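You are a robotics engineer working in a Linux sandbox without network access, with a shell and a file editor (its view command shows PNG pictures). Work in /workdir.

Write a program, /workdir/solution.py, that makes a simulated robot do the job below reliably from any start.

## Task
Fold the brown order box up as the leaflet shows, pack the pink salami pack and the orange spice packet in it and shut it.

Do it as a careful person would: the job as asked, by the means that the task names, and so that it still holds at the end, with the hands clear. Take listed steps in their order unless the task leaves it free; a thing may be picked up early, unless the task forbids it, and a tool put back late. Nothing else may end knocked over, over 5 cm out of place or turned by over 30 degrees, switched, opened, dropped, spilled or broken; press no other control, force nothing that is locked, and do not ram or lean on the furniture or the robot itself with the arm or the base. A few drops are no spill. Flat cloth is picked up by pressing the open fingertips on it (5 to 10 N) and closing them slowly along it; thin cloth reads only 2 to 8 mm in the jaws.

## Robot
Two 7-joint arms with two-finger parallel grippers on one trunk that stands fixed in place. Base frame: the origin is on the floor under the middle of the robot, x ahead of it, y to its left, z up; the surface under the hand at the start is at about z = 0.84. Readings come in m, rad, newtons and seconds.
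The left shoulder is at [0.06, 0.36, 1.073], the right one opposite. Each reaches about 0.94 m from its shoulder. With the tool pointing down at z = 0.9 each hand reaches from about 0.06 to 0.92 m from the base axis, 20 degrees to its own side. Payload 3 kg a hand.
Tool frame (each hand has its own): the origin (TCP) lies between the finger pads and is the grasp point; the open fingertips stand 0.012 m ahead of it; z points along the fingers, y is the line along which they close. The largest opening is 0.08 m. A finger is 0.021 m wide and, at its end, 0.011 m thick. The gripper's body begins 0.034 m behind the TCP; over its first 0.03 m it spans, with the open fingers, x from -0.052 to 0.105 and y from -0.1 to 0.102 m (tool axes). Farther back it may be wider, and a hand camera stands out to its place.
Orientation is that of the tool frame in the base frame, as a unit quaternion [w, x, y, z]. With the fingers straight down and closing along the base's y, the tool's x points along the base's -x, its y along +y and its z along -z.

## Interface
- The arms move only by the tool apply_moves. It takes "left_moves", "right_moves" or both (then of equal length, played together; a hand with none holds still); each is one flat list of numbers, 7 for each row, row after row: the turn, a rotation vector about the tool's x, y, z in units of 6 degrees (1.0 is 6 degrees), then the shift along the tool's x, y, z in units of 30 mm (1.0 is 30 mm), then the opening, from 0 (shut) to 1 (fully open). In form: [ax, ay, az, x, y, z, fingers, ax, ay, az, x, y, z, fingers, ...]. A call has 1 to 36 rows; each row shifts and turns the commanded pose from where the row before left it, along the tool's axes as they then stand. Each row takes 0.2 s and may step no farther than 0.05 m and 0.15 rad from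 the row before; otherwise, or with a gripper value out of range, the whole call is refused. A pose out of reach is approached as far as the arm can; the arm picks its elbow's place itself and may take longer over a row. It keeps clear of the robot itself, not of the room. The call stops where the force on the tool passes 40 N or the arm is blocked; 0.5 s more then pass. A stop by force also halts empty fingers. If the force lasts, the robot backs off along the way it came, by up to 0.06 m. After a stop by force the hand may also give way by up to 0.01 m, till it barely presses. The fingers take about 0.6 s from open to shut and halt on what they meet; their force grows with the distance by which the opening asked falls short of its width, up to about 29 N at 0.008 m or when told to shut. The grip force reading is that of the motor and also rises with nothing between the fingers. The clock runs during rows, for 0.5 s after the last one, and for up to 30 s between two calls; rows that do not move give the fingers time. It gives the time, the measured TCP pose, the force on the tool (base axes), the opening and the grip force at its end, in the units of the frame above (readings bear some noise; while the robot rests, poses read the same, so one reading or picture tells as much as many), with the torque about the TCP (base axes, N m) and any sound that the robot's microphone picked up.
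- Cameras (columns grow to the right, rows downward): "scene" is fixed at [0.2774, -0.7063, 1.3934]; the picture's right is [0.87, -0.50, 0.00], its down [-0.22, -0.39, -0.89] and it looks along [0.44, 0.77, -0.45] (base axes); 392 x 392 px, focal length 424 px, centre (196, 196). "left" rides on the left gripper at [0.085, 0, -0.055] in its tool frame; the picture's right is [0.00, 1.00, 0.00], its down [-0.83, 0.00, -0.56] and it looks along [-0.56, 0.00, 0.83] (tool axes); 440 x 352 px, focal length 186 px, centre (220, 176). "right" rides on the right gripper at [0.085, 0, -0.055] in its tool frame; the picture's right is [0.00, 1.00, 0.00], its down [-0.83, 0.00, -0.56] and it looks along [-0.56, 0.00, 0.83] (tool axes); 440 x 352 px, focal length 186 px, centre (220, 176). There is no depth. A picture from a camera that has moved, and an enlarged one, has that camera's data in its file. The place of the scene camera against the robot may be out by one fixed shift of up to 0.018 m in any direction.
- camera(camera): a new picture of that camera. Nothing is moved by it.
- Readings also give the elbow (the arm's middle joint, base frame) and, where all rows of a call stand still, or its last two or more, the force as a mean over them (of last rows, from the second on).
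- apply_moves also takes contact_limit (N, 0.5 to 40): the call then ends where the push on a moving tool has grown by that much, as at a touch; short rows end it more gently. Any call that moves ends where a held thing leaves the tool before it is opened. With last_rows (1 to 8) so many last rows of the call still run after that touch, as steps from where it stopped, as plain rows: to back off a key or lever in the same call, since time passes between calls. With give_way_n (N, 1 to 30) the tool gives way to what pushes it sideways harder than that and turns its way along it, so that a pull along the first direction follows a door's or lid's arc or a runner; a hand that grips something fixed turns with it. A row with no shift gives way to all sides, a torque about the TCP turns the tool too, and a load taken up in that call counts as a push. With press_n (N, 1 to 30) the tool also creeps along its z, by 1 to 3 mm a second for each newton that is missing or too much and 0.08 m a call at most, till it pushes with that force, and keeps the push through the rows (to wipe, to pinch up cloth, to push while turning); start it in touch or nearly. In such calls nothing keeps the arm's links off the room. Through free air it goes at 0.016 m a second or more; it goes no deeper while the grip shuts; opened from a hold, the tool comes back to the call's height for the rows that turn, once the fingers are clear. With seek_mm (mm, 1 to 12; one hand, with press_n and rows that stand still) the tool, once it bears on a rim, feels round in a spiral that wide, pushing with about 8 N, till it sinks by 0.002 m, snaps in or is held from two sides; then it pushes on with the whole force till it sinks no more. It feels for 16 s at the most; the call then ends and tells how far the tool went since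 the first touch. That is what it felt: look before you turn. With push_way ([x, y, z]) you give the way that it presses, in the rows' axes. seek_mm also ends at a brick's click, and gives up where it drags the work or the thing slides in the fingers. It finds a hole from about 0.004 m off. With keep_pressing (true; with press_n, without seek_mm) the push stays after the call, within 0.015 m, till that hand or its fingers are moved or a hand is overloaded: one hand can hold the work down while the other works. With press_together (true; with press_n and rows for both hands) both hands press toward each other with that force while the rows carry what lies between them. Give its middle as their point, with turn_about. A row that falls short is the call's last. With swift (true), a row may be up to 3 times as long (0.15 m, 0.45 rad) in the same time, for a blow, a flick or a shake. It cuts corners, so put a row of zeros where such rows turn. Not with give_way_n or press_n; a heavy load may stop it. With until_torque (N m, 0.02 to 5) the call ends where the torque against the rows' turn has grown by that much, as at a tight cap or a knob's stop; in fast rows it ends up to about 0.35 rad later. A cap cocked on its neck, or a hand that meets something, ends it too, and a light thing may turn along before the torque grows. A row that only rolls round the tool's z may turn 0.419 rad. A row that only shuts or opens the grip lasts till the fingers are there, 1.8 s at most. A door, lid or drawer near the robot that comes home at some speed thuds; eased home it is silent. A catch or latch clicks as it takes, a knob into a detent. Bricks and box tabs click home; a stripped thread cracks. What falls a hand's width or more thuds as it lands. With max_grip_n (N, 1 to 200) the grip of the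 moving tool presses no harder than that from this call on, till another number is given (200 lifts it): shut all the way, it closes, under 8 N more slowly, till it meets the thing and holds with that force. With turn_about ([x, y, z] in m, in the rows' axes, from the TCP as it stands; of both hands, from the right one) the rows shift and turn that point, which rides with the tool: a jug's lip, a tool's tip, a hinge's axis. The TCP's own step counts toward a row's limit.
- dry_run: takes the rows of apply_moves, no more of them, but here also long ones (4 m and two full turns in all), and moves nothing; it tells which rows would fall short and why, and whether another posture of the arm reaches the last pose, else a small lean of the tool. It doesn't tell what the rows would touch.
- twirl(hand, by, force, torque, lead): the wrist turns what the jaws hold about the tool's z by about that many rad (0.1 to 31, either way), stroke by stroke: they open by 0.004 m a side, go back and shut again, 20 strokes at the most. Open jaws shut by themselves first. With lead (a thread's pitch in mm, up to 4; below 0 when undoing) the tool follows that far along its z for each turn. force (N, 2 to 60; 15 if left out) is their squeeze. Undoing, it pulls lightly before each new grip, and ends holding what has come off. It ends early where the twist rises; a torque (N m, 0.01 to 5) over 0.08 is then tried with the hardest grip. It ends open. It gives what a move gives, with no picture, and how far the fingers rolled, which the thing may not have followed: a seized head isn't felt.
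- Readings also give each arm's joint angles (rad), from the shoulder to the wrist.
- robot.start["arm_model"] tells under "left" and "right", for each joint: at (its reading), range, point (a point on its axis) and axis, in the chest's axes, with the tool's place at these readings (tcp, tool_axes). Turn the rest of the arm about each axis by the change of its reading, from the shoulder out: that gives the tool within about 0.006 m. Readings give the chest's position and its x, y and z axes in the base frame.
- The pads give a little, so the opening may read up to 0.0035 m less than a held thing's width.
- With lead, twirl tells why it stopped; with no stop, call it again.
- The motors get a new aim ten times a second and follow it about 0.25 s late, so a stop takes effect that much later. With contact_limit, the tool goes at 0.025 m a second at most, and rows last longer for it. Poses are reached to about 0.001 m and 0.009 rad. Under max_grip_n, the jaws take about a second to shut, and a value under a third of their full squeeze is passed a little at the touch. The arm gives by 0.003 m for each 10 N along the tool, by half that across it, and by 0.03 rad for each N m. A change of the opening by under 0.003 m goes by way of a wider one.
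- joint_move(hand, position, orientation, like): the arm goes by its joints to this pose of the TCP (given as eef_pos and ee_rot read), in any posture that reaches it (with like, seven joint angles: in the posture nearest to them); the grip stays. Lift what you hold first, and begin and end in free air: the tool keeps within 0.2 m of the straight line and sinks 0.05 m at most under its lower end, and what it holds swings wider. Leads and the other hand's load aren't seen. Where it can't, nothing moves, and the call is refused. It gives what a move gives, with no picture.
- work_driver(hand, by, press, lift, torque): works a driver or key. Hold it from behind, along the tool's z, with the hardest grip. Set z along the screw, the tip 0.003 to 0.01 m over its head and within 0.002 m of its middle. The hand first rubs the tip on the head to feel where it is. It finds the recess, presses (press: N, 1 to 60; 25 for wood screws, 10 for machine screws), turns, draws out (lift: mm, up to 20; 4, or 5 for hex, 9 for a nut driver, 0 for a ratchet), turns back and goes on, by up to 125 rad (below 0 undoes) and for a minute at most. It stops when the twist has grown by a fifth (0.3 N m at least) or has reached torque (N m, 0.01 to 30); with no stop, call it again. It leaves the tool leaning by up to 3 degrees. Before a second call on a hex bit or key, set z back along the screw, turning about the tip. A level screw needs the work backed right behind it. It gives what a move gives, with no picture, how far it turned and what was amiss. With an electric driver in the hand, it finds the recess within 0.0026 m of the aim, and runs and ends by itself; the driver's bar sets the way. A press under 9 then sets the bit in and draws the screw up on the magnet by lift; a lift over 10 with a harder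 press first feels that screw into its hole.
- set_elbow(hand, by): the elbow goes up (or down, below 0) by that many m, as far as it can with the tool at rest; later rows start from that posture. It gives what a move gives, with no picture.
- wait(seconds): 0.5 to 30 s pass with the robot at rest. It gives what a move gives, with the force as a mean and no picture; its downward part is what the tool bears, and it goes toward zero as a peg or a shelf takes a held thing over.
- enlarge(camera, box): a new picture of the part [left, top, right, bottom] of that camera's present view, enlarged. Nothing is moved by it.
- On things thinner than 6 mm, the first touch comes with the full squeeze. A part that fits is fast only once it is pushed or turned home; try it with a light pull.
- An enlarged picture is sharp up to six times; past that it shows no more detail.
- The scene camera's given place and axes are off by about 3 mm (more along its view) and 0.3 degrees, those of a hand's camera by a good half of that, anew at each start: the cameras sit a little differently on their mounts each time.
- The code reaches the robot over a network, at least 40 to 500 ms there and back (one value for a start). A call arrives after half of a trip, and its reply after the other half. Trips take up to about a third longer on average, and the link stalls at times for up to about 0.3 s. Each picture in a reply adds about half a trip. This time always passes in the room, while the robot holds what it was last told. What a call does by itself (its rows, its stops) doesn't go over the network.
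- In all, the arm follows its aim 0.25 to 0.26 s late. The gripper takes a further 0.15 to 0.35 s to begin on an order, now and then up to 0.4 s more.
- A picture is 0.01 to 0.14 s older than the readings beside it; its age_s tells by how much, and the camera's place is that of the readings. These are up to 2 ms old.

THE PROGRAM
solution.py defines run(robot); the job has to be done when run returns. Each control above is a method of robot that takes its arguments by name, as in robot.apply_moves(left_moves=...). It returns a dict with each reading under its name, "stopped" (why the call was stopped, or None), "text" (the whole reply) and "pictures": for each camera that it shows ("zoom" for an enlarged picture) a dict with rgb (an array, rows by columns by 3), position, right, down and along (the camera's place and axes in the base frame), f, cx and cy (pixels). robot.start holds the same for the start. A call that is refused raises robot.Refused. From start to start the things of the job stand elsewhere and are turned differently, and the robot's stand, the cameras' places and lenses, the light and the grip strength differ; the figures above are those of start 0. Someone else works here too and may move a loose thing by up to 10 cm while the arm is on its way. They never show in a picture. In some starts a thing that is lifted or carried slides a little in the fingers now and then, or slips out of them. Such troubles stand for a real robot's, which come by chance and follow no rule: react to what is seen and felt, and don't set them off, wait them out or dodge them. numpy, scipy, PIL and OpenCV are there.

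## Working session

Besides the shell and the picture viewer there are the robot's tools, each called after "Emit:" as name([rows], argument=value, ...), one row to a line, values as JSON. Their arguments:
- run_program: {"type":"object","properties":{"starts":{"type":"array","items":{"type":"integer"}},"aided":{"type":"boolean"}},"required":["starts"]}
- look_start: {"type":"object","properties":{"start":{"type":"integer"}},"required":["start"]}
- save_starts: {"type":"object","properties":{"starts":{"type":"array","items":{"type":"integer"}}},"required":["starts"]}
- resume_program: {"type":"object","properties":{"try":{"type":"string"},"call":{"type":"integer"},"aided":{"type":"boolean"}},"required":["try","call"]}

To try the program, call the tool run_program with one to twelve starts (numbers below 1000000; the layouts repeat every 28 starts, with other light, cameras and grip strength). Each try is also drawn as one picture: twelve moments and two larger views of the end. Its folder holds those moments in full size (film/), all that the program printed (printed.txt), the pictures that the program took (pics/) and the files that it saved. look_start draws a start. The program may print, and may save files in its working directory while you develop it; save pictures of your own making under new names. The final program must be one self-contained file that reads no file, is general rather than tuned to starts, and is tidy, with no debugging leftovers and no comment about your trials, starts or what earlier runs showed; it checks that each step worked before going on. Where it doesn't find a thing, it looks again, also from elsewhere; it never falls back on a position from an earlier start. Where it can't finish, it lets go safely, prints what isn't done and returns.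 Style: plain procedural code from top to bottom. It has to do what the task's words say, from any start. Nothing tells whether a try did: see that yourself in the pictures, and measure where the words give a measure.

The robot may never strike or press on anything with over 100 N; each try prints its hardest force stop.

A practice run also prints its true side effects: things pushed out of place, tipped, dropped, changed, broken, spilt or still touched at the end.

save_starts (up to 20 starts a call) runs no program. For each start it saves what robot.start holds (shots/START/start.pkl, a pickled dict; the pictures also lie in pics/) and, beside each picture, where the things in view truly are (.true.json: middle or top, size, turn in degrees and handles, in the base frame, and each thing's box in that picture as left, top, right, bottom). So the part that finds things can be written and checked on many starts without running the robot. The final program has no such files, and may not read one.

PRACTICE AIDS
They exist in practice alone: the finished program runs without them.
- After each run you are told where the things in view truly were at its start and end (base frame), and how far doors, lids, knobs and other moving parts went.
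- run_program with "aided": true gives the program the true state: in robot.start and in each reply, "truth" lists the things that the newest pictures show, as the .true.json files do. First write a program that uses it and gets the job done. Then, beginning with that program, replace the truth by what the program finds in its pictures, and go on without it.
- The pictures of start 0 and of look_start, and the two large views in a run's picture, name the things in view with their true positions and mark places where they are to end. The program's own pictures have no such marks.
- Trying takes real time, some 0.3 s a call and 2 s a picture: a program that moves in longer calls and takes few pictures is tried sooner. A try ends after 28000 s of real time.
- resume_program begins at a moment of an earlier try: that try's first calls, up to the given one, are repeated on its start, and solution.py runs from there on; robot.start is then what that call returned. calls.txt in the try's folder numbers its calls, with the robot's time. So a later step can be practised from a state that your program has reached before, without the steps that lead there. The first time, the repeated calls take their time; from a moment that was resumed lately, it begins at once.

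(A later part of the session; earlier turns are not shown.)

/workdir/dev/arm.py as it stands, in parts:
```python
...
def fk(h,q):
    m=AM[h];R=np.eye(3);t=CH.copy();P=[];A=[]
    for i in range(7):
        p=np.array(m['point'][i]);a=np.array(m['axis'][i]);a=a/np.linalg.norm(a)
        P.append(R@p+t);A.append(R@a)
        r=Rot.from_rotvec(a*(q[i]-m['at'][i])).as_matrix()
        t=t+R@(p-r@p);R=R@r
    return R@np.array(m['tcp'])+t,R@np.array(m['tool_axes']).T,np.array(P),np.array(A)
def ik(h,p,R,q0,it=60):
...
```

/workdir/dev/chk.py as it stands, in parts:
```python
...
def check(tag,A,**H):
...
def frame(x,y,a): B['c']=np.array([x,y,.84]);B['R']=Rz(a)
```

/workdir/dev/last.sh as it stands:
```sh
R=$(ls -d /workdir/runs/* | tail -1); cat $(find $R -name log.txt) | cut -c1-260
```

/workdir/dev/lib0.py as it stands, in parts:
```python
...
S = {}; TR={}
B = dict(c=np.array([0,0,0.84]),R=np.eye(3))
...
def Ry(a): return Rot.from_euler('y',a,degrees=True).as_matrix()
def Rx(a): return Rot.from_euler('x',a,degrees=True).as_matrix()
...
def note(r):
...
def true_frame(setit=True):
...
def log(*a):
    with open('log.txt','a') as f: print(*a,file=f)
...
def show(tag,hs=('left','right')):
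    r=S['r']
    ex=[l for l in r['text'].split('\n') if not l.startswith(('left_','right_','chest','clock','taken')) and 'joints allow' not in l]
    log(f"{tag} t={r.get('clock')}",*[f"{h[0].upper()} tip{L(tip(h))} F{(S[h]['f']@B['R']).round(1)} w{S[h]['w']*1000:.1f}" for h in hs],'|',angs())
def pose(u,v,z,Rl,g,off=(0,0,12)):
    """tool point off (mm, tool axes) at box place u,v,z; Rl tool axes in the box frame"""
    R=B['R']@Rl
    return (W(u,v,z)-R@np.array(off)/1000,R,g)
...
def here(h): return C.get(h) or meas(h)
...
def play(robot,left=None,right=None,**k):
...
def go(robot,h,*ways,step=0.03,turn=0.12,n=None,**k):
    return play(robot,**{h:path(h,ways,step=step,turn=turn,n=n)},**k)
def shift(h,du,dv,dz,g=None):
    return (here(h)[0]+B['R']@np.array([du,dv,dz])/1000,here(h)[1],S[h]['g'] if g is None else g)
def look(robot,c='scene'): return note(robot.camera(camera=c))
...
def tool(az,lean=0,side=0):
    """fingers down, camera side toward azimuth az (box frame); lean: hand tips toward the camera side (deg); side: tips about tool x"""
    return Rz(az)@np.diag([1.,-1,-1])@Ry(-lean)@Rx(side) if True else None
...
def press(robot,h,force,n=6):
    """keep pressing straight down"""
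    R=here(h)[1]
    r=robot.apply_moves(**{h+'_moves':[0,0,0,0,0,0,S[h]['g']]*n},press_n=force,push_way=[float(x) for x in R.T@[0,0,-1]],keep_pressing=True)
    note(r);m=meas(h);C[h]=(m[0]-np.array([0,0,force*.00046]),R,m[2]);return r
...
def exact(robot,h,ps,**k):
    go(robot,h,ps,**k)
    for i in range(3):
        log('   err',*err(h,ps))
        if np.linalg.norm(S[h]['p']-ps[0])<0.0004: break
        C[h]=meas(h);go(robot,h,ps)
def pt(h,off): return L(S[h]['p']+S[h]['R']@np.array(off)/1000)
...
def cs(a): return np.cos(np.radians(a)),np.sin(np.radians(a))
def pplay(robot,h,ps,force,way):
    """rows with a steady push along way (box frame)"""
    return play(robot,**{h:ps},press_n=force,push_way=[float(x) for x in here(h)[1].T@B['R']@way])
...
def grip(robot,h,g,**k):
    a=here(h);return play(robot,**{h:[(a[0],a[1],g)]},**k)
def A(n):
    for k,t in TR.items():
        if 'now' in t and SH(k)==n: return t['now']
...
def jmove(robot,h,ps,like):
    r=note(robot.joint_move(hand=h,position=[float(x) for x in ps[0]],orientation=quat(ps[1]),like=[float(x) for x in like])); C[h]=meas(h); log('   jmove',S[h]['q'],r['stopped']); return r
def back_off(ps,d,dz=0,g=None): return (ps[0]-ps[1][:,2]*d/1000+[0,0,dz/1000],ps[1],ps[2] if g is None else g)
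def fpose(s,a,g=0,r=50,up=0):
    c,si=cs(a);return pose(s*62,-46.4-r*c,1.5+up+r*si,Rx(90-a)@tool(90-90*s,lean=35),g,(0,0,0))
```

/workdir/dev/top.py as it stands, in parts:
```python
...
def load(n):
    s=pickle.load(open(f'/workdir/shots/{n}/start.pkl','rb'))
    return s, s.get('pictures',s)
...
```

```bash
cd /workdir/dev; cat > lay.py <<'EOF'
import json,glob,numpy as np
for i in range(28):
    T={}
    for f in glob.glob(f'../shots/{i}/pics/*.true.json'):
        for t in json.load(open(f))['things']: T[t['name']]=t
    g=lambda n:(np.array(T[n]['centre'][:2])*1000).round().astype(int).tolist()+[T[n].get('yaw')] if n in T else None
    print(i,'box',g('brown order box'),'tray',g('small steel tray'),'leaf',g('order box leaflet'),'sal',g('pink salami pack'),'sp',g('orange spice packet'), [n for n in T if not n.startswith(('brown','pink','orange','small steel','order box'))])
EOF
python3 lay.py; cat > t.py <<'EOF'
from chk import *
np.set_printoptions(precision=2)
rng=np.random.default_rng(0)
for bx,by in ((.553,.17),(.553,.28),(.64,.05),(.64,.25)):
  frame(bx,by,-90)
  for h,s in (('left',-1),('right',1)):
    lim=np.array(AM[h]['range']);res=[]
    for k in range(14):
        q0=np.clip(np.array([0,0,0,2,0,.5,0])+rng.normal(size=7)*[.8,.6,.8,.3,1.2,.5,1.2],lim[:,0],lim[:,1])
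        p=fpose(s,0);q,e=ik(h,p[0],p[1],q0,120)
        if e>1e-3: continue
        Qs=[q];ok=True
        for a in range(8,121,8):
            p=fpose(s,a);q,e=ik(h,p[0],p[1],q,15);Qs.append(q);ok&=e<1e-3
        Qs=np.array(Qs);m=np.minimum(Qs-lim[:,0],lim[:,1]-Qs).min()
        if ok: res.append((m,Qs[0],Qs[11],Qs[:,5].min(),fk(h,Qs[0])[2][3]))
    res.sort(key=lambda r:-r[0])
    for r in res[:2]: print(bx,by,h,'margin %.2f'%r[0],r[1],r[2],'j6min %.2f'%r[3],'elbow',r[4])
EOF
python3 t.py
```

```text
0 box [689, 246, -65.0] tray [643, -75, 94.0] leaf [859, -193, -87.0] sal [683, -71, 98.0] sp [601, -73, 89.0] []
1 box [251, 674, -41.0] tray [619, 264, -40.0] leaf [737, 503, -45.0] sal [594, 234, -36.0] sp [650, 294, -45.0] []
2 box [622, 245, -69.0] tray [661, -165, -88.0] leaf [865, -161, -90.0] sal [621, -166, -84.0] sp [703, -168, -93.0] []
3 box [714, 318, -63.0] tray [625, -87, -180.0] leaf [877, -115, -90.0] sal [625, -47, -176.0] sp [620, -129, 175.0] []
4 box [624, 105, -106.0] tray None leaf None sal [637, -383, -5.0] sp [654, -303, -14.0] []
5 box [699, 232, -90.0] tray [639, -231, -45.0] leaf [877, -165, -90.0] sal [611, -259, -41.0] sp [672, -205, -50.0] []
6 box [697, 297, -108.0] tray [687, -124, -102.0] leaf [909, -103, -88.0] sal [648, -115, -98.0] sp [727, -137, -107.0] []
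7 box [670, 270, -74.0] tray [717, -73, -98.0] leaf [927, -115, -90.0] sal [677, -68, -94.0] sp [758, -84, -103.0] []
8 box [749, 277, 37.0] tray [645, -77, 46.0] leaf [877, -65, -90.0] sal [674, -105, 50.0] sp [618, -45, 41.0] []
9 box [627, 342, -55.0] tray [648, -140, -113.0] leaf None sal [611, -124, -109.0] sp [684, -161, -118.0] []
10 box [712, 223, -69.0] tray [674, -223, -13.0] leaf None sal [665, -262, -9.0] sp [689, -184, -18.0] []
11 box [644, 262, -44.0] tray None leaf None sal [632, -290, -3.0] sp [647, -209, -12.0] []
12 box [650, 339, -83.0] tray [650, -156, 75.0] leaf None sal [689, -166, 79.0] sp [611, -140, 70.0] []
13 box [748, 149, 36.0] tray [629, -282, 93.0] leaf [875, -199, -90.0] sal [669, -279, 97.0] sp [587, -279, 88.0] []
14 box [607, 181, -86.0] tray [639, -165, -26.0] leaf None sal [621, -201, -22.0] sp [662, -130, -31.0] []
15 box [689, 268, -86.0] tray [657, -197, 80.0] leaf [912, -104, -92.0] sal [697, -204, 84.0] sp [617, -184, 75.0] []
16 box [668, 142, -76.0] tray [695, -299, -155.0] leaf None sal [678, -263, -151.0] sp [708, -339, -160.0] []
17 box [657, 246, -79.0] tray [678, -142, -49.0] leaf [927, -165, -90.0] sal [648, -169, -45.0] sp [713, -118, -53.0] []
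18 box [638, 327, -104.0] tray [652, -164, 158.0] leaf [877, -115, -90.0] sal [667, -127, 162.0] sp [632, -201, 153.0] []
19 box [618, 208, -53.0] tray [640, -147, 85.0] leaf None sal [680, -150, 89.0] sp [599, -138, 80.0] []
20 box [639, 192, -93.0] tray [665, -228, 77.0] leaf [877, -215, -90.0] sal [704, -237, 81.0] sp [625, -213, 72.0] []
21 box [704, 385, -65.0] tray [634, -59, 22.0] leaf [860, -47, -90.0] sal [649, -96, 26.0] sp [623, -18, 17.0] []
22 box [664, 378, -57.0] tray [641, -20, -173.0] leaf [863, -54, -93.0] sal [636, 19, -169.0] sp [641, -63, -178.0] []
23 box [713, 236, -64.0] tray [757, -254, 179.0] leaf None sal [757, -214, -177.0] sp [751, -296, 174.0] []
24 box [679, 269, -87.0] tray [639, -113, 64.0] leaf [877, -115, -90.0] sal [675, -131, 68.0] sp [604, -90, 59.0] []
25 box [739, 231, 35.0] tray [636, -223, 139.0] leaf [877, -165, -90.0] sal [662, -193, 143.0] sp [605, -251, 134.0] []
26 box [611, 271, -88.0] tray None leaf None sal [642, -118, 0.0] sp [653, -37, -9.0] []
27 box [614, 180, -77.0] tray [657, -160, -104.0] leaf None sal [618, -150, -100.0] sp [696, -175, -109.0] []
0.553 0.28 left margin 0.00 [-1.77  1.64  0.59  2.61 -1.58 -0.58 -2.41] [-1.62  0.67  1.4   2.56 -0.1   0.57 -1.72] j6min -0.58 elbow [0.04 0.67 0.98]
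0.553 0.28 left margin 0.00 [-1.77  1.64  0.59  2.61 -1.58 -0.58 -2.41] [-1.62  0.67  1.4   2.56 -0.1   0.57 -1.72] j6min -0.58 elbow [0.04 0.67 0.98]
0.553 0.28 right margin 0.06 [ 0.65  0.81  0.43  2.01 -2.81  1.32  1.16] [ 0.02  0.98  0.93  1.78 -0.79  0.32 -0.35] j6min -0.00 elbow [ 0.26 -0.16  1.24]
0.553 0.28 right margin 0.02 [ 0.58  0.84  0.5   2.01 -2.84  1.34  1.12] [ 0.01  1.    0.95  1.78 -0.83  0.34 -0.32] j6min 0.06 elbow [ 0.28 -0.17  1.23]
```

```bash
cd /workdir/dev; cat > t.py <<'EOF'
from chk import *
import sys
np.set_printoptions(precision=2)
rng=np.random.default_rng(0)
def fp(u,cam,lean,a,r=50):
    c,si=cs(a);return pose(u,-46.4-r*c,1.5+r*si,Rx(90-a)@tool(cam,lean=lean),0,(0,0,0))
h=sys.argv[1]
for bx,by in ((.553,.17),(.62,.2)):
  frame(bx,by,-90)
  for cam,lean in ((0,20),(0,0),(0,-20),(0,-35),(180,20),(180,0),(180,-20),(180,-35)):
    u=-60 if h=='left' else 60
    lim=np.array(AM[h]['range']);res=[]
    for k in range(8):
        q0=np.clip(np.array([0,0,0,2,0,.8,0])+rng.normal(size=7)*[.8,.4,.8,.2,.6,.2,1.2],lim[:,0],lim[:,1])
        p=fp(u,cam,lean,96);q,e=ik(h,p[0],p[1],q0,80)
        if e>1e-3: continue
        Qs=[q];ok=True
        for a in range(88,-1,-8):
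            p=fp(u,cam,lean,a);q,e=ik(h,p[0],p[1],q,15);Qs.append(q);ok&=e<1e-3
            if not ok: break
        Qs=np.array(Qs);m=np.minimum(Qs-lim[:,0],lim[:,1]-Qs).min()
        if ok: res.append((m,Qs[-1],Qs[0],Qs[:,5].min()))
    res.sort(key=lambda r:-r[0])
    for r in res[:1]: print(bx,by,h,cam,lean,'margin %.2f'%r[0],r[1],r[2],'j6min %.2f'%r[3])
EOF
(python3 t.py left > /tmp/l.txt & python3 t.py right > /tmp/r.txt; wait); cat /tmp/l.txt /tmp/r.txt
```

```text
0.553 0.17 left 0 -35 margin 0.19 [-0.79  0.6   0.61  2.81  2.32  1.44 -1.92] [-0.7   0.2   0.83  2.45  0.75  0.72  1.1 ] j6min 0.47
0.553 0.17 left 180 0 margin 0.18 [ 0.95  0.48 -0.25  2.83 -2.42  1.61  1.76] [ 0.6   0.13 -0.32  2.42  0.11  0.7  -1.38] j6min 0.03
0.553 0.17 left 180 -20 margin 0.31 [ 1.76  0.75 -0.82  2.66 -1.77  1.07  1.75] [ 1.24  0.27 -0.87  2.34 -0.11  0.85 -1.14] j6min 0.45
0.553 0.17 left 180 -35 margin 0.39 [ 0.85  0.51 -0.02  2.57 -1.7   1.55  1.51] [ 0.5   0.25 -0.05  2.24 -0.56  1.09 -0.79] j6min 0.84
0.62 0.2 left 0 -35 margin 0.36 [-0.46  0.52  0.33  2.66  2.37  1.46 -1.7 ] [-0.28  0.3   0.33  2.22  0.72  0.85  1.09] j6min 0.47
0.62 0.2 left 180 0 margin 0.05 [ 0.21  0.47  0.13  2.74 -2.81  1.65  1.53] [-0.2   0.28  0.38  2.22 -0.12  0.77 -1.3 ] j6min -0.01
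0.62 0.2 left 180 -20 margin 0.41 [ 0.89  0.53 -0.29  2.6  -2.16  1.43  1.62] [ 0.45  0.31 -0.18  2.15 -0.32  0.91 -1.09] j6min 0.41
0.62 0.2 left 180 -35 margin 0.51 [ 0.96  0.57 -0.31  2.48 -1.81  1.38  1.5 ] [ 0.55  0.38 -0.21  2.07 -0.53  1.08 -0.92] j6min 0.74
0.553 0.17 right 0 0 margin 0.80 [ 0.91  0.74  0.26  2.08 -2.06  1.57  1.19] [ 0.1   0.75  0.81  1.72 -0.53  1.01 -0.47] j6min 0.65
0.553 0.17 right 0 -20 margin 0.89 [ 1.15  0.83  0.07  1.84 -1.61  1.6   1.1 ] [ 0.49  0.78  0.49  1.43 -0.48  1.39 -0.5 ] j6min 1.05
0.553 0.17 right 0 -35 margin 0.78 [ 1.3   0.95 -0.1   1.61 -1.29  1.66  0.99] [ 0.73  0.92  0.27  1.14 -0.48  1.69 -0.56] j6min 1.34
0.553 0.17 right 180 20 margin 0.28 [ 0.54  1.06  0.77  1.87 -2.08  2.05 -2.15] [ 0.07  1.24  1.3   1.37 -1.17  1.75 -3.37] j6min 1.58
0.553 0.17 right 180 0 margin 0.00 [ 1.    0.73  0.17  2.08 -2.03  1.52 -1.93] [ 0.16  0.71  0.73  1.72 -0.46  0.99 -3.65] j6min 0.61
0.62 0.2 right 0 20 margin 0.32 [ 0.82  0.74  0.16  2.03 -2.54  1.32  1.27] [-0.06  0.99  0.97  1.6  -0.6   0.8  -0.56] j6min 0.21
0.62 0.2 right 0 0 margin 0.87 [ 1.27  0.83 -0.23  1.86 -1.92  1.23  1.21] [ 0.39  0.84  0.5   1.35 -0.33  1.11 -0.65] j6min 0.55
0.62 0.2 right 0 -20 margin 0.70 [ 1.44  1.   -0.4   1.62 -1.39  1.29  0.99] [ 0.73  1.03  0.17  0.89 -0.3   1.56 -0.7 ] j6min 0.94
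```

```bash
cd /workdir
cat > dev/steps.py <<'EOF'

def qs(h): log('   q',h,np.round(S[h]['q'],2).tolist(),'elbow',np.round(S['r'].get(h+'_elbow',[0]),2).tolist())
def ysign(T,d): return 1 if T[:,1]@d>0 else -1
def chain_pose(bw,l,tf,g,u=-45,deep=12,up=0,pitch=0):
    p=np.array([46.4,1.5+up])+61*np.array(cs(bw))+89.7*np.array(cs(bw+l))+(54-deep)*np.array(cs(bw+l+tf))
    return pose(u,p[0],p[1],Rx(bw+l+tf+pitch-90)@tool(180),g,(0,0,0))
def front_pose(s,a,lean,g=0,r=50,up=0,u=62):
    c,si=cs(a);return pose(s*u,-46.4-r*c,1.5+up+r*si,Rx(90-a)@tool(90-90*s,lean=lean),g,(0,0,0))
def front_wall(robot):
    p=front_pose(1,0,0,.5)
    jmove(robot,'right',back_off(p,70,120),[.91,.74,.26,2.08,-2.06,1.57,1.19])
    go(robot,'right',back_off(p,70),step=.04); go(robot,'right',p,step=0.015); grip(robot,'right',0); look(robot); show('pinched',['right']); qs('right')
    play(robot,right=[front_pose(1,a,0) for a in list(np.linspace(0,104,19)[1:])+[96,88]]); look(robot); show('up',['right']); qs('right')
    B['c']=B['c']+[.025,0,0]; go(robot,'right',front_pose(1,88,0,up=.5),step=0.015); look(robot); true_frame(); show('carried',['right'])
    p=front_pose(-1,88,30,.4)
    go(robot,'left',back_off(p,60,60),back_off(p,50),step=.04); go(robot,'left',p,step=.015); grip(robot,'left',0); look(robot); show('both'); qs('left')
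    grip(robot,'right',.6); press(robot,'left',12,8); go(robot,'right',back_off(here('right'),50),shift('right',90,-20,100)); look(robot); true_frame(); show('held')
def back_ear(robot,s,h,bw,lean=22):
    def corner(e,b,yaw,gap=0,g=.8):
        T=tool(-90+s*yaw,lean=lean); out=42.6*cs(e)[1]
        return pose(s*(84.9+42.6*cs(e)[0]),46.4+42*cs(b)[0]-out*cs(b)[1],1.5+42*cs(b)[1]+out*cs(b)[0],T,g,(3,(14+40*g+gap)*ysign(T,[-s,0,0]),4))
    p=corner(0,bw,45,10)
    go(robot,h,back_off(p,70,30),back_off(p,40),step=0.04); go(robot,h,p,step=0.015); look(robot); show('at ear',[h]); qs(h)
    top=max(bw,76)
    for w in ((0,bw,45,-2),(12,top,45,-2),(30,top,40,-2),(55,(top+bw)/2,20,0)):
        go(robot,h,corner(*w),step=0.006,turn=.08); look(robot); show(' corner %d'%w[0],[h])
    T=tool(-90,lean=lean); tl=cs(bw)[0]/cs(bw)[1]
    St=lambda a,d,z=36:pose(s*a,44.9+z*tl-d,z,T,.8,(-9,(32+14)*ysign(T,[-s,0,0]),12))
    for a,d in ((92,14),(75,11),(60,10),(92,10)):
        go(robot,h,St(a,d),step=0.008); look(robot); show(' stroke %d'%a,[h])
    go(robot,h,St(105,10),back_off(St(105,10),60),step=0.02); qs(h)
def front_ear(robot,s,h,fw):
    T=tool(-90); dv=-36*cs(fw)[0]
    Fr=lambda a,v,z=36:pose(s*a,v+dv,z,T,.6,(9,(24+14)*ysign(T,[-s,0,0]),12))
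    go(robot,h,Fr(102,-76,100),Fr(102,-76),step=0.03); look(robot); show('at front ear',[h])
    for a,v in ((102,-36),(62,-36),(92,-36)):
        go(robot,h,Fr(a,v),step=0.008); look(robot); show(' front %d'%a,[h])
    go(robot,h,Fr(110,-36),Fr(130,-30,70)); look(robot); show('ears done'); qs(h)
def side_lift(robot,s,h):
    T=tool(-90); sy=ysign(T,[-s,0,0]); off=(0,14*sy,12)
    P=lambda a,z,g=0:pose(s*a,-24,z,T,g,(0,(14+40*g)*sy,12))
    go(robot,h,P(224,40),step=.04); go(robot,h,P(224,6)); exact(robot,h,P(224,.7))
    go(robot,h,P(208,.7),contact_limit=1.5,step=0.002); a=s*pt(h,off)[0]; show('edge %.1f'%a)
    n=np.array([-s,0,0.]); pplay(robot,h,[here(h)]*4,6,n)
    arc=lambda t:np.array([s*(152+64*cs(t)[0]),0,64*cs(t)[1]+min(9,t*.45)])
    for a0,a in ((0,12),(12,28),(28,45)):
        p=here(h); pplay(robot,h,[(p[0]+B['R']@(arc(t)-arc(a0))/1000,p[1],0) for t in np.linspace(a0,a,7)[1:]],6,Ry(-s*(a0+5))@n); look(robot); show('  %d'%a,[h])
    p=here(h); play(robot,**{h:[(p[0]+B['R']@(arc(t)-arc(45))/1000,p[1],0) for t in (38,30,22)]}); go(robot,h,shift(h,s*15,0,0)); look(robot); show('let go',[h])
def side_raise(robot,s,h):
    T=Ry(s*20)@tool(-90); sy=ysign(T,[s,0,0])
    Q=lambda t,r=126,g=1:pose(s*(88.3+r*cs(t)[0]),-12,r*cs(t)[1],T,g,(0,40*g*sy,0))
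    go(robot,h,shift(h,0,0,40),Q(35,160),Q(18,140),Q(7,134),step=.02); look(robot); show('behind',[h])
    for a0,a in ((7,40),(40,90)):
        play(robot,**{h:[Q(t,np.interp(t,(10,30),(126,123))) for t in np.linspace(a0,a,13)]}); look(robot); show('  %d'%a,[h])
    play(robot,**{h:[Q(t,124) for t in np.linspace(90,45,8)]}); go(robot,h,back_off(here(h),0,60)); look(robot); show('let go',[h])
VS=-15
def side_roll(robot,s,h):
    T=tool(-90); sy=ysign(T,[-s,0,0]); n='L' if s<0 else 'R'
    I=lambda a,z,g=.6,k=14:pose(s*a,VS,z,T,g,(0,(k+40*g)*sy,12))
    o,f=A(n+'OW'),A(n+'WT')+A(n+'IW'); e=np.array([88.3,1.5])+65*np.array(cs(o))+62*np.array(cs(o+f)); log('end',e)
    go(robot,h,I(e[0]+15,e[1]+40),I(e[0]+15,e[1]-14),step=.02)
    for a,z in ((e[0]-20,e[1]-5),(105,110),(78,110),(60,100),(46,84),(40,66)):
        go(robot,h,I(a,z),step=.006); look(robot); show(' roll %d %d'%(a,z),[h])
    go(robot,h,*[I(a,z,g,0) for a,z,g in ((54,55,.49),(56,42,.46),(60,28,.41),(68,24,.31))],step=.006); look(robot); show(' down',[h])
    go(robot,h,pose(s*85,VS,24,T,0),n=5,max_grip_n=200); look(robot); show('squeezed'); log(S[h]['gf']); qs(h)
EOF
cat > dev/e.py <<'EOF'
def run(robot):
    note(robot.start); look(robot); true_frame()
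    S['left']['g']=.7; S['right']['g']=0; show('start')
    front_wall(robot); back_ear(robot,1,'right',64); front_ear(robot,1,'right',88)
EOF
cat dev/lib0.py dev/steps.py dev/e.py > solution.py
cd dev; cat > t.py <<'EOF'
from chk import *
exec(open('steps.py').read())
frame(.573,.171,-90)
s=1;lean=22
def corner(e,b,yaw,gap=0,g=.8):
    T=tool(-90+s*yaw,lean=lean); out=42.6*cs(e)[1]
    return pose(s*(84.9+42.6*cs(e)[0]),46.4+42*cs(b)[0]-out*cs(b)[1],1.5+42*cs(b)[1]+out*cs(b)[0],T,g,(3,(14+40*g+gap)*ysign(T,[-s,0,0]),4))
H=front_pose(-1,88,30)
check('swap',dict(FW=88,BW=64),left=H,right=front_pose(1,88,0))
for e,b,y,gp in ((0,64,45,10),(0,64,45,0),(12,76,45,0),(30,76,40,0),(55,70,20,0)):
    check(f'c{e}',dict(FW=88,BW=b,RBE=e,LID=3),right=corner(e,b,y,gp))
T=tool(-90,lean=lean); bw=64;tl=cs(bw)[0]/cs(bw)[1]
St=lambda a,d,z=36:pose(s*a,44.9+z*tl-d,z,T,.8,(-9,(32+14)*ysign(T,[-s,0,0]),12))
for a,d,e in ((92,14,70),(75,11,125),(60,10,150)): check(f's{a}',dict(FW=88,BW=64,RBE=e,LID=3),left=H,right=St(a,d))
EOF
python3 t.py
```

```text
swap: L[OK j4=2.46 low cam 38 | pad+/FW=0 pad-/FW=0 mid+/LFE=10 mid-/LFE=10] R[OK j4=1.79 low up+ 70 | pad+/FW=0 pad-/FW=0] arms 41 hands 
c0: R[OK j4=1.82 low cam 47 | block/RLW=7 body/RLW=10 pad+/RBE=10] 
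c0: R[OK j4=1.84 low cam 47 | block/RLW=-3 pad+/RBE=0 mid+/RBE=9 body/RLW=10] 
c12: R[OK j4=1.90 low cam 53 | pad+/RBE=0 block/RLW=2 bulge/RLW=7 mid+/RBE=9] 
c30: R[OK j4=1.95 low cam 56 | block/RLW=-7 pad+/RBE=0] 
c55: R[OK j4=2.00 low cam 61 | pad+/RBE=0] 
s92: L[OK j4=2.46 low cam 38 | pad+/FW=0 pad-/FW=0 mid+/LFE=10 mid-/LFE=10] R[OK j4=1.93 low cam 47 | pad+/RBE=-4 mid+/RBE=-1] arms 115 hands 
s75: L[OK j4=2.46 low cam 38 | pad+/FW=0 pad-/FW=0 mid+/LFE=10 mid-/LFE=10] R[OK j4=1.88 low cam 47 | pad+/RBE=-1 mid+/RBE=1 cam/RFE=3] arms 98 hands 
s60: L[OK j4=2.46 low cam 38 | pad+/FW=0 pad-/FW=0 mid+/LFE=10 mid-/LFE=10] R[OK j4=1.83 low cam 47 | pad+/RBE=-1 cam/RFE=1 mid+/RBE=5 cam/FW=6 pad+/BW=10] arms 83 hands 
```

```bash
cd /workdir/dev; cat > t.py <<'EOF'
from chk import *
exec(open('steps.py').read())
frame(.573,.171,-90)
s=1
def corner(e,b,yaw,lean,gap=0,g=1):
    T=tool(-90+s*yaw,lean=lean); out=42.6*cs(e)[1]
    return pose(s*(84.9+42.6*cs(e)[0]),46.4+42*cs(b)[0]-out*cs(b)[1],1.5+42*cs(b)[1]+out*cs(b)[0],T,g,(3,(14+40*g+gap)*ysign(T,[-s,0,0]),4))
for e,b,y,l,gp in ((0,64,45,28,10),(0,64,45,28,0),(0,70,45,28,0),(12,76,42,28,0),(30,76,25,25,0),(55,70,5,18,0)):
    check(f'c{e}',dict(FW=88,BW=b,RBE=e,LID=3),right=corner(e,b,y,l,gp))
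for lean in (12,16):
  T=tool(-90,lean=lean); bw=64;tl=cs(bw)[0]/cs(bw)[1]
  St=lambda a,d,z=36:pose(s*a,44.9+z*tl-d,z,T,.8,(-9,(32+14)*ysign(T,[-s,0,0]),12))
  for a,d,e in ((92,14,70),(75,11,125),(60,10,150)): check(f's{a}',dict(FW=88,BW=64,RBE=e,LID=3),right=St(a,d))
EOF
python3 t.py
```

```text
c0: R[OK j4=1.88 low cam 35 | pad+/RBE=10] 
c0: R[OK j4=1.89 low cam 35 | pad+/RBE=0 block/RLW=5] 
c0: R[OK j4=1.91 low cam 37 | pad+/RBE=0 mid+/RBE=10] 
c12: R[OK j4=1.97 low cam 40 | pad+/RBE=0] 
c30: R[OK j4=2.03 low cam 49 | pad+/RBE=0 block/RLW=8] 
c55: R[OK j4=1.99 low cam 69 | pad+/RBE=0] 
s92: R[OK j4=1.85 low up+ 62 | pad+/RBE=-4 mid+/RBE=-3 block/RLW=9] 
s75: R[OK j4=1.79 low up+ 62 | pad+/RBE=-1 mid+/RBE=0 block/RLW=7] 
s60: R[OK j4=1.74 low up+ 62 | pad+/RBE=-1 mid+/RBE=4 block/RLW=6 block/LID=7 pad+/BW=10] 
s92: R[OK j4=1.89 low up+ 61 | pad+/RBE=-4 mid+/RBE=-2] 
s75: R[OK j4=1.83 low up+ 61 | pad+/RBE=-1 mid+/RBE=0] 
s60: R[OK j4=1.78 low up+ 61 | pad+/RBE=-1 mid+/RBE=4 cam/FW=9 cam/RFE=10 pad+/BW=10] 
```

```bash
cd /workdir; python3 - <<'EOF'
s=open('dev/steps.py').read()
s=s.replace("def back_ear(robot,s,h,bw,lean=22):\n    def corner(e,b,yaw,gap=0,g=.8):","def back_ear(robot,s,h,bw):\n    def corner(e,b,yaw,lean,gap=0,g=1):")
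s=s.replace("p=corner(0,bw,45,10)","p=corner(0,bw,45,28,10)").replace("((0,bw,45,-2),(12,top,45,-2),(30,top,40,-2),(55,(top+bw)/2,20,0))","((0,bw,45,28,-2),(12,top,42,28,-2),(30,top,25,25,-2),(55,(top+bw)/2,5,18,0))")
s=s.replace("T=tool(-90,lean=lean); tl","T=tool(-90,lean=15); tl")
open('dev/steps.py','w').write(s)
EOF
cat dev/lib0.py dev/steps.py dev/e.py > solution.py
```

```text
(no output)
```

Emit:
resume_program(try="027_start14", call=62, aided=true)

```text
start 14: the program ran to its end; ended at 126 s after 48 calls; force stops 0; side effects: order front is still touched; picture: runs/039_start14/film.png
truly, at the start (base frame, m): brown order box middle [0.607, 0.181, 0.841], turned -86.0 degrees; pink salami pack middle [0.621, -0.201, 0.853], turned -22.0 degrees; brown order box inside top [0.611, 0.181, 0.843], turned -86.0 degrees; orange spice packet middle [0.662, -0.13, 0.852], turned -31.0 degrees; small steel tray middle [0.639, -0.165, 0.846], turned -26.0 degrees; brown order box right inner wall middle [0.619, -0.004, 0.841], turned to -0.0 degrees (shut 90.0, open 0.0); brown order box right wall top middle [0.617, 0.028, 0.841], turned to -0.0 degrees (shut 90.0, open 0.0); brown order box right front ear middle [0.539, 0.071, 0.841], turned to -0.0 degrees (shut 90.0, open 0.0); brown order box left front ear middle [0.525, 0.281, 0.841], turned to -0.0 degrees (shut 90.0, open 0.0); brown order box right outer wall middle [0.615, 0.062, 0.841], turned to -0.0 degrees (shut 90.0, open 0.0); brown order box left outer wall middle [0.599, 0.3, 0.841], turned to -0.0 degrees (shut 90.0, open 0.0); brown order box front wall middle [0.531, 0.176, 0.841], turned to 0.0 degrees (shut 90.0, open 0.0); brown order box left wall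 top middle [0.597, 0.334, 0.841], turned to -0.0 degrees (shut 90.0, open 0.0); brown order box left inner wall middle [0.595, 0.366, 0.841], turned to -0.0 degrees (shut 90.0, open 0.0); brown order box right back ear middle [0.689, 0.081, 0.841], turned to 0.0 degrees (shut 90.0, open 0.0); brown order box left back ear middle [0.676, 0.291, 0.841], turned to 0.0 degrees (shut 90.0, open 0.0)
truly, at the end (base frame, m): brown order box middle [0.577, 0.177, 0.842], turned -90.0 degrees; pink salami pack middle [0.621, -0.201, 0.853], turned -22.0 degrees; brown order box inside top [0.581, 0.177, 0.843], turned -90.0 degrees; orange spice packet middle [0.662, -0.13, 0.852], turned -31.0 degrees; brown order box left front ear middle [0.529, 0.282, 0.87], turned to 0.0 degrees (shut 90.0, open 0.0); brown order box front wall middle [0.529, 0.177, 0.872], turned to 87.0 degrees (shut 90.0, open 0.0); brown order box right wall top middle [0.577, 0.024, 0.842], turned to -0.0 degrees (shut 90.0, open 0.0); brown order box right inner wall middle [0.577, -0.009, 0.842], turned to -0.0 degrees (shut 90.0, open 0.0); brown order box left outer wall middle [0.577, 0.296, 0.842], turned to 0.2 degrees (shut 90.0, open 0.0); brown order box right front ear middle [0.549, 0.091, 0.871], turned to 87.0 degrees (shut 90.0, open 0.0); brown order box right outer wall middle [0.577, 0.058, 0.842], turned to 0.2 degrees (shut 90.0, open 0.0); brown order box left wall top middle [0.577, 0.33, 0.842], turned to -0.0 degrees (shut 90.0, open 0.0); brown order box right back ear middle [0.627, 0.086, 0.876], turned to 72.4 degrees (shut 90.0, open 0.0); brown order box left back ear middle [0.642, 0.282, 0.864], turned to -1.1 degrees (shut 90.0, open 0.0); brown order box back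 wall middle [0.643, 0.177, 0.866], turned to 51.4 degrees (shut 90.0, open 0.0); brown order box left inner wall middle [0.577, 0.363, 0.842], turned to -0.0 degrees (shut 90.0, open 0.0)
truly, parts that move: brown order box right inner wall turns from 90 (shut) to 0 (open) degrees: -0 at the start, -0 to -0 on the way, -0 at the end; brown order box right wall top turns from 90 (shut) to 0 (open) degrees: -0 at the start, -0 to -0 on the way, -0 at the end; brown order box right front ear turns from 90 (shut) to 0 (open) degrees: -0 at the start, -0 to 167.9 on the way, 87 at the end; brown order box left front ear turns from 90 (shut) to 0 (open) degrees: -0 at the start, -0 to -0 on the way, 0 at the end; brown order box right outer wall turns from 90 (shut) to 0 (open) degrees: -0 at the start, -0 to 0.4 on the way, 0.2 at the end; brown order box left outer wall turns from 90 (shut) to 0 (open) degrees: -0 at the start, -1.4 to 0.2 on the way, 0.2 at the end; brown order box front wall turns from 90 (shut) to 0 (open) degrees: 0 at the start, -0.4 to 87.8 on the way, 87 at the end; brown order box left wall top turns from 90 (shut) to 0 (open) degrees: -0 at the start, -0 to -0 on the way, -0 at the end
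```

```bash
cd /workdir; sh dev/last.sh
```

```text
start t=None L tip[-249.8   34.5  254.2] F[ 0.7  0.5 -0.4] w56.2 R tip[229.6  98.9 122.2] F[-0.2 -0.8  1. ] w0.0 | BW=69 L=4 RBE=-1 TF=1 | box [ 0.1 -0.2  1. ] yaw -90.0 tilt 0
   jmove [0.75, 0.436, 0.585, 2.285, -1.927, 1.641, 1.038] None
pinched t=None R tip[ 61.9 -84.1   1. ] F[-0.2 -0.1  0.5] w2.6 | BW=69 L=4 RBE=-1 | box [ 0.1 -0.2  1. ] yaw -90.0 tilt 0
   q right [0.76, 0.78, 0.42, 2.09, -2.13, 1.66, 1.15] elbow [0]
up t=None R tip[ 61.9 -47.6  39.7] F[-0.9 -1.   4. ] w2.6 | BW=65 FW=88 LBE=-1 L=3 RBE=-1 | box [-0.9  0.8  2. ] yaw -90.0 tilt 0
   q right [0.04, 0.74, 0.9, 1.81, -0.75, 0.94, -0.29] elbow [0]
carried t=None R tip[ 62.3 -48.2  39.7] F[1.5 0.1 5.5] w2.6 | BW=65 FW=88 LBE=-1 L=3 RBE=-1 | box [0.  0.4 2. ] yaw -90.0 tilt 0
both t=None L tip[-57.7 -47.5  40.7] F[ 0.  -0.3  0.1] w2.5 R tip[ 62.2 -47.9  39.6] F[ 0.4 -0.2  4.9] w2.6 | BW=65 FW=88 LBE=-1 RBE=-1 | box [0.  0.4 1. ] yaw -90.0 tilt 0
   q left [-0.13, 0.13, 0.3, 2.47, 0.9, 0.63, -2.18] elbow [0]
held t=None L tip[-57.2 -48.2  40.4] F[ 1.3 -2.3 12.5] w2.5 R tip[152.5 -70.4 138.7] F[ 0.1 -0.1  1. ] w48.0 | BW=65 FW=88 LBE=-1 L=3 | box [-0.3  0.5  2. ] yaw -90.0 tilt 0
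at ear t=None R tip[168.  114.4  31.7] F[ 0.3 -0.2  0. ] w80.1 | BW=64 FW=87 LBE=-1 RBE=-1 | box [-0.3  0.5  2. ] yaw -90.0 tilt 0
   q right [-0.07, 0.76, 0.6, 1.81, -0.68, 0.27, 0.14] elbow [0]
 corner 0 t=None R tip[160.2 106.1  32.8] F[2.8 0.4 0.8] w79.8 | BW=64 FW=87 LBE=-1 | box [-0.3  0.5  1. ] yaw -90.0 tilt 0
 corner 12 t=None R tip[161.   86.8  37.4] F[2.3 0.5 0.3] w79.8 | BW=76 FW=87 LBE=-1 RBE=14 | box [-0.3  0.5  2. ] yaw -90.0 tilt 0
 corner 30 t=None R tip[166.7  63.2  39.5] F[ 1.   0.1 -0.1] w79.9 | BW=77 FW=87 LBE=-1 RBE=30 | box [-0.3  0.5  2. ] yaw -90.0 tilt 0
 corner 55 t=None R tip[163.1  37.4  44.5] F[ 1.6 -0.1 -0.2] w79.9 | BW=71 FW=87 LBE=-1 RBE=51 | box [-0.3  0.5  2. ] yaw -90.0 tilt 0
 stroke 92 t=None R tip[135.7  39.1  40.6] F[ 2.1 -2.2 14.4] w63.4 | BW=54 FW=87 LBE=-1 RBE=79 | box [-0.3  1.5  1. ] yaw -89.0 tilt 0
 stroke 75 t=None R tip[117.8  42.7  40.1] F[-0.4 -0.1 12.3] w63.8 | BW=50 FW=87 LBE=-1 RBE=112 | box [-0.3  1.5  1. ] yaw -89.0 tilt 0
 stroke 60 t=None R tip[106.1  43.3  31.9] F[ 0.2 -0.7 -0.4] w63.7 | BW=51 FW=87 LBE=-1 RBE=142 | box [-0.3  1.5  2. ] yaw -89.0 tilt 0
 stroke 92 t=None R tip[137.8  43.9  31.9] F[-0.1  0.3  0.6] w63.7 | BW=50 FW=87 LBE=-1 RBE=93 | box [-0.3  0.5  2. ] yaw -90.0 tilt 0
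   q right [0.29, 0.44, 0.37, 1.91, -0.5, 0.67, 0.98] elbow [0.25, -0.27, 1.33]
at front ear t=None R tip[140.2 -68.7  34.4] F[-1.2  0.2  0.5] w47.9 | BW=50 FW=87 LBE=-1 RBE=72 | box [-0.3  0.5  1. ] yaw -90.0 tilt 0
 front 102 t=None R tip[140.  -29.   34.2] F[ 1.7 -1.2  0.2] w47.5 | BW=51 FW=87 LBE=-1 RBE=72 RFE=70 | box [-2.3  2.5  1. ] yaw -89.0 tilt 0
 front 62 t=None R tip[ 99.6 -28.8  34.5] F[0.  0.1 0.1] w47.8 | BW=51 FW=87 LBE=-1 RBE=72 RFE=168 | box [-1.3  1.5  1. ] yaw -90.0 tilt 0
 front 92 t=None R tip[130.5 -29.1  34.2] F[ 1.4  0.3 -0.1] w47.9 | BW=51 FW=87 LBE=-1 RBE=72 RFE=95 | box [-1.3  1.5  1. ] yaw -90.0 tilt 0
ears done t=None L tip[-58.7 -47.2  40.3] F[-3.3 -0.9 12.4] w2.5 R tip[167.8 -23.   68.8] F[ 0.2  0.7 -0.6] w48.2 | BW=51 FW=87 LBE=-1 RBE=72 RFE=87 | box [-1.3  1.5  2. ] yaw -90.0 tilt 0
   q right [0.2, 0.43, 0.48, 1.95, -0.26, 0.82, 0.81] elbow [0]
```

```bash
cd /workdir; sed -i 's/St=lambda a,d,z=36:pose(s\*a,44.9/St=lambda a,d,z=46:pose(s*a,44.9/' dev/steps.py; tail -2 runs/039_start14/calls.txt; cat > dev/e.py <<'EOF'
def run(robot):
    note(robot.start); look(robot); true_frame()
    S['left']['g']=0; S['right']['g']=.6; show('start')
    side_lift(robot,1,'right'); side_raise(robot,1,'right'); side_roll(robot,1,'right')
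EOF
cat dev/lib0.py dev/steps.py dev/e.py > solution.py
```

```text
109 126.4 s apply_moves
110 126.5 s camera
```

Emit:
resume_program(try="039_start14", call=110, aided=true)

```text
start 14: the program ran to its end; ended at 176 s after 44 calls; force stops 3, the hardest at 48 N; side effects: order front is still touched; order right roll is still touched; order right inner is still touched; picture: runs/040_start14/film.png
truly, at the start (base frame, m): brown order box middle [0.607, 0.181, 0.841], turned -86.0 degrees; pink salami pack middle [0.621, -0.201, 0.853], turned -22.0 degrees; brown order box inside top [0.611, 0.181, 0.843], turned -86.0 degrees; orange spice packet middle [0.662, -0.13, 0.852], turned -31.0 degrees; small steel tray middle [0.639, -0.165, 0.846], turned -26.0 degrees; brown order box right inner wall middle [0.619, -0.004, 0.841], turned to -0.0 degrees (shut 90.0, open 0.0); brown order box right wall top middle [0.617, 0.028, 0.841], turned to -0.0 degrees (shut 90.0, open 0.0); brown order box right front ear middle [0.539, 0.071, 0.841], turned to -0.0 degrees (shut 90.0, open 0.0); brown order box left front ear middle [0.525, 0.281, 0.841], turned to -0.0 degrees (shut 90.0, open 0.0); brown order box right outer wall middle [0.615, 0.062, 0.841], turned to -0.0 degrees (shut 90.0, open 0.0); brown order box left outer wall middle [0.599, 0.3, 0.841], turned to -0.0 degrees (shut 90.0, open 0.0); brown order box front wall middle [0.531, 0.176, 0.841], turned to 0.0 degrees (shut 90.0, open 0.0); brown order box left wall top middle [0.597, 0.334, 0.841], turned to -0.0 degrees (shut 90.0, open 0.0); brown order box left inner wall middle [0.595, 0.366, 0.841], turned to -0.0 degrees (shut 90.0, open 0.0); brown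 order box right back ear middle [0.689, 0.081, 0.841], turned to 0.0 degrees (shut 90.0, open 0.0); brown order box left back ear middle [0.676, 0.291, 0.841], turned to 0.0 degrees (shut 90.0, open 0.0)
truly, at the end (base frame, m): brown order box middle [0.579, 0.18, 0.842], turned -89.0 degrees; pink salami pack middle [0.621, -0.2, 0.853], turned -22.0 degrees; brown order box inside top [0.583, 0.18, 0.844], turned -89.0 degrees; orange spice packet middle [0.662, -0.129, 0.852], turned -31.0 degrees; brown order box right wall top middle [0.58, 0.093, 0.903], turned to 80.4 degrees (shut 90.0, open 0.0); brown order box right inner wall middle [0.58, 0.125, 0.9], turned to 18.9 degrees (shut 90.0, open 0.0); brown order box left front ear middle [0.529, 0.284, 0.872], turned to 0.0 degrees (shut 90.0, open 0.0); brown order box right front ear middle [0.552, 0.094, 0.872], turned to 89.1 degrees (shut 90.0, open 0.0); brown order box right outer wall middle [0.58, 0.09, 0.872], turned to 88.4 degrees (shut 90.0, open 0.0); brown order box front wall middle [0.53, 0.179, 0.872], turned to 86.0 degrees (shut 90.0, open 0.0); brown order box right back ear middle [0.628, 0.094, 0.877], turned to 88.3 degrees (shut 90.0, open 0.0); brown order box left outer wall middle [0.577, 0.299, 0.843], turned to 0.2 degrees (shut 90.0, open 0.0); brown order box left wall top middle [0.577, 0.332, 0.844], turned to -0.0 degrees (shut 90.0, open 0.0); brown order box back wall middle [0.644, 0.18, 0.867], turned to 53.0 degrees (shut 90.0, open 0.0); brown order box left back ear middle [0.642, 0.285, 0.866], turned to -1.1 degrees (shut 90.0, open 0.0); brown order box right lid wing middle [0.689, 0.081, 0.927], turned to -0.1 degrees (shut 90.0, open 0.0)
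truly, parts that move: brown order box right inner wall turns from 90 (shut) to 0 (open) degrees: -0 at the start, -1.5 to 35.5 on the way, 18.9 at the end; brown order box right wall top turns from 90 (shut) to 0 (open) degrees: -0 at the start, -0 to 81.8 on the way, 80.4 at the end; brown order box right front ear turns from 90 (shut) to 0 (open) degrees: -0 at the start, -0 to 167.4 on the way, 89.1 at the end; brown order box left front ear turns from 90 (shut) to 0 (open) degrees: -0 at the start, -0 to -0 on the way, 0 at the end; brown order box right outer wall turns from 90 (shut) to 0 (open) degrees: -0 at the start, -0.1 to 88.4 on the way, 88.4 at the end; brown order box left outer wall turns from 90 (shut) to 0 (open) degrees: -0 at the start, -0 to 0.2 on the way, 0.2 at the end; brown order box front wall turns from 90 (shut) to 0 (open) degrees: 0 at the start, -0.4 to 87.6 on the way, 86 at the end; brown order box left wall top turns from 90 (shut) to 0 (open) degrees: -0 at the start, -0 to -0 on the way, -0 at the end
```

```bash
cd /workdir; sh dev/last.sh; tail -2 runs/040*/calls.txt
```

```text
start t=None L tip[-58.  -48.4  39.8] F[-2.4  0.  10.8] w2.6 R tip[168.2 -23.6  68.2] F[-0.2 -0.7  1. ] w47.8 | BW=52 FW=87 LBE=-1 RBE=74 RFE=87 | box [0.2 0.2 2. ] yaw -90.0 tilt 0
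   err [-0.6 -0.2  0.6] [ 0.  -0.1  0.1]
   err [ 0.5  0.3 -0.4] [0.  0.  0.1]
   err [-0.3 -0.4 -0.3] [0.  0.  0.1]
edge 211.6 t=134.5 L tip[-57.6 -48.5  39.7] F[-1.5 -0.9 13.1] w2.6 R tip[225.6 -24.6   1. ] F[0.5 0.7 1.4] w0.1 | BW=52 FW=87 LBE=-1 RFE=87 | box [0.2 0.2 2. ] yaw -90.0 tilt 0
  12 t=None R tip[222.1 -23.5  20.1] F[ 5.5 -0.1  0.3] w0.1 | BW=52 FW=87 LBE=-1 RFE=87 RIW=6 ROW=2 RWT=7 | box [-0.8  0.2  1. ] yaw -90.0 tilt 0
  28 t=None R tip[214.4 -23.3  39.7] F[4.  0.2 1.7] w0.1 | BW=52 FW=87 LBE=-1 RBE=74 RFE=87 RIW=14 ROW=4 RWT=14 | box [-0.8  0.2  1. ] yaw -90.0 tilt 0
  45 t=None R tip[200.7 -23.5  54.5] F[3.2 0.7 0.6] w0.1 | BW=52 FW=87 LBE=-1 RBE=74 RFE=87 RIW=16 ROW=3 RWT=33 | box [-0.8  0.2  1. ] yaw -90.0 tilt 0
let go t=None R tip[229.  -23.7  32.6] F[0.3 0.2 0.3] w0.1 | BW=52 FW=87 LBE=-1 RFE=87 RIW=3 RWT=12 | box [-0.8  0.2  1. ] yaw -90.0 tilt 0
behind t=None R tip[179.9 -12.2  17.9] F[2.5 0.2 0.4] w79.7 | BW=52 FW=87 LBE=-1 RBE=74 RFE=87 RIW=-2 RWT=5 | box [-0.8  0.2  2. ] yaw -90.0 tilt 0
  40 t=None R tip[140.  -12.2  80.4] F[-0.8 -0.6 -0.2] w79.6 | BW=52 FW=87 LBE=-1 RBE=74 RFE=87 RIW=1 RWT=14 | box [-1.8  0.2  1. ] yaw -90.0 tilt 0
  90 t=None R tip[ 46.2 -13.3 124.7] F[ 0.1  0.2 -0.4] w79.6 | BW=52 FW=87 LBE=-1 L=3 RBE=74 RFE=87 | box [-0.8  0.2  1. ] yaw -90.0 tilt 0
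let go t=None R tip[134.8 -12.7 150.2] F[-0.6  0.3  0.2] w79.6 | BW=52 FW=87 LBE=-1 RBE=74 RFE=87 RIW=1 RWT=14 | box [-0.8  0.2  1. ] yaw -90.0 tilt 0
end [213.   18.3]
   !! ['stops so far: 1, the hardest at 40 N', 'stopped in row 11 (right hand): the force on the tool passed its limit at 40 N (the readings are from after the stop); the commanded pose is now the measured one'] [-0.133, 0.129, 0.295, 2.47, 0.895, 0.614, -2.18
   !! ['stops so far: 1, the hardest at 40 N']
 roll 193 13 t=None R tip[239.1 -12.3  14.4] F[18.   2.1  6.1] w45.1 | BW=53 FW=87 LBE=-1 RFE=87 RIW=4 RWT=15 | box [-7.8  1.2  2. ] yaw -89.0 tilt 1
   !! ['stops so far: 1, the hardest at 40 N']
 roll 105 110 t=None R tip[143.3 -14.5 109.6] F[ 0.4 -0.4  0.5] w47.7 | BW=53 FW=87 LBE=-1 RBE=74 RFE=87 RIW=25 ROW=50 RWT=35 | box [-0.8  0.2  2. ] yaw -90.0 tilt 0
   !! ['stops so far: 1, the hardest at 40 N']
 roll 78 110 t=None R tip[116.7 -14.9 109.9] F[0.7 0.4 0.9] w47.7 | BW=53 FW=87 LBE=-1 RBE=74 RFE=87 RIW=27 ROW=62 RWT=38 | box [-0.8  0.2  2. ] yaw -90.0 tilt 0
   !! ['stops so far: 1, the hardest at 40 N']
 roll 60 100 t=None R tip[ 98.1 -14.9 100.4] F[ 0.7 -0.7  1.1] w47.7 | BW=53 FW=87 LBE=-1 RBE=74 RFE=87 RIW=32 ROW=67 RWT=44 | box [-0.8  0.2  2. ] yaw -90.0 tilt 0
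   !! ['stops so far: 1, the hardest at 40 N']
 roll 46 84 t=None R tip[ 83.5 -14.9  83.9] F[ 0.1 -0.6  1.5] w47.7 | BW=53 FW=87 LBE=-1 RBE=76 RFE=87 RIW=36 ROW=70 RWT=56 | box [-0.8  0.2  2. ] yaw -90.0 tilt 0
   !! ['stops so far: 1, the hardest at 40 N']
 roll 40 66 t=None R tip[ 78.4 -14.8  66.2] F[ 0.4 -1.9  1.5] w47.7 | BW=53 FW=87 LBE=-1 RBE=76 RFE=87 RIW=35 ROW=71 RWT=72 | box [-0.8  0.2  2. ] yaw -90.0 tilt 0
   !! ['stops so far: 2, the hardest at 48 N', 'stopped in row 7 (right hand): the force on the tool passed its limit at 48 N (the readings are from after the stop); the commanded pose is now the measured one'] [-0.133, 0.127, 0.295, 2.473, 0.906, 0.606, -2.19
 down t=None R tip[ 70.5 -14.2  64.7] F[ 1.3 -1.8  3.8] w33.5 | BW=53 FW=86 LBE=-1 RBE=81 RFE=88 RIW=21 ROW=78 RWT=82 | box [-1.8  1.2  2. ] yaw -90.0 tilt 0
   !! ['stops so far: 3, the hardest at 48 N', 'stopped in row 4 (right hand): the force on the tool passed its limit at 46 N (the readings are from after the stop); the commanded pose is now the measured one'] [-0.131, 0.122, 0.297, 2.477, 0.908, 0.593, -2.19
squeezed t=None L tip[-60.6 -47.8  40.7] F[-1.9  0.6  0.2] w2.6 R tip[ 73.2 -12.3  65. ] F[0.2 0.4 5.5] w0.0 | BW=53 FW=86 LBE=-1 RBE=88 RFE=89 RIW=19 ROW=88 RWT=80 | box [-3.8  2.2  2. ] yaw -89.0 tilt 1
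0.0
   q right [0.4, 0.61, 0.4, 1.66, -0.29, 0.92, 0.92] elbow [0]
153 175.4 s apply_moves
154 175.4 s camera
```

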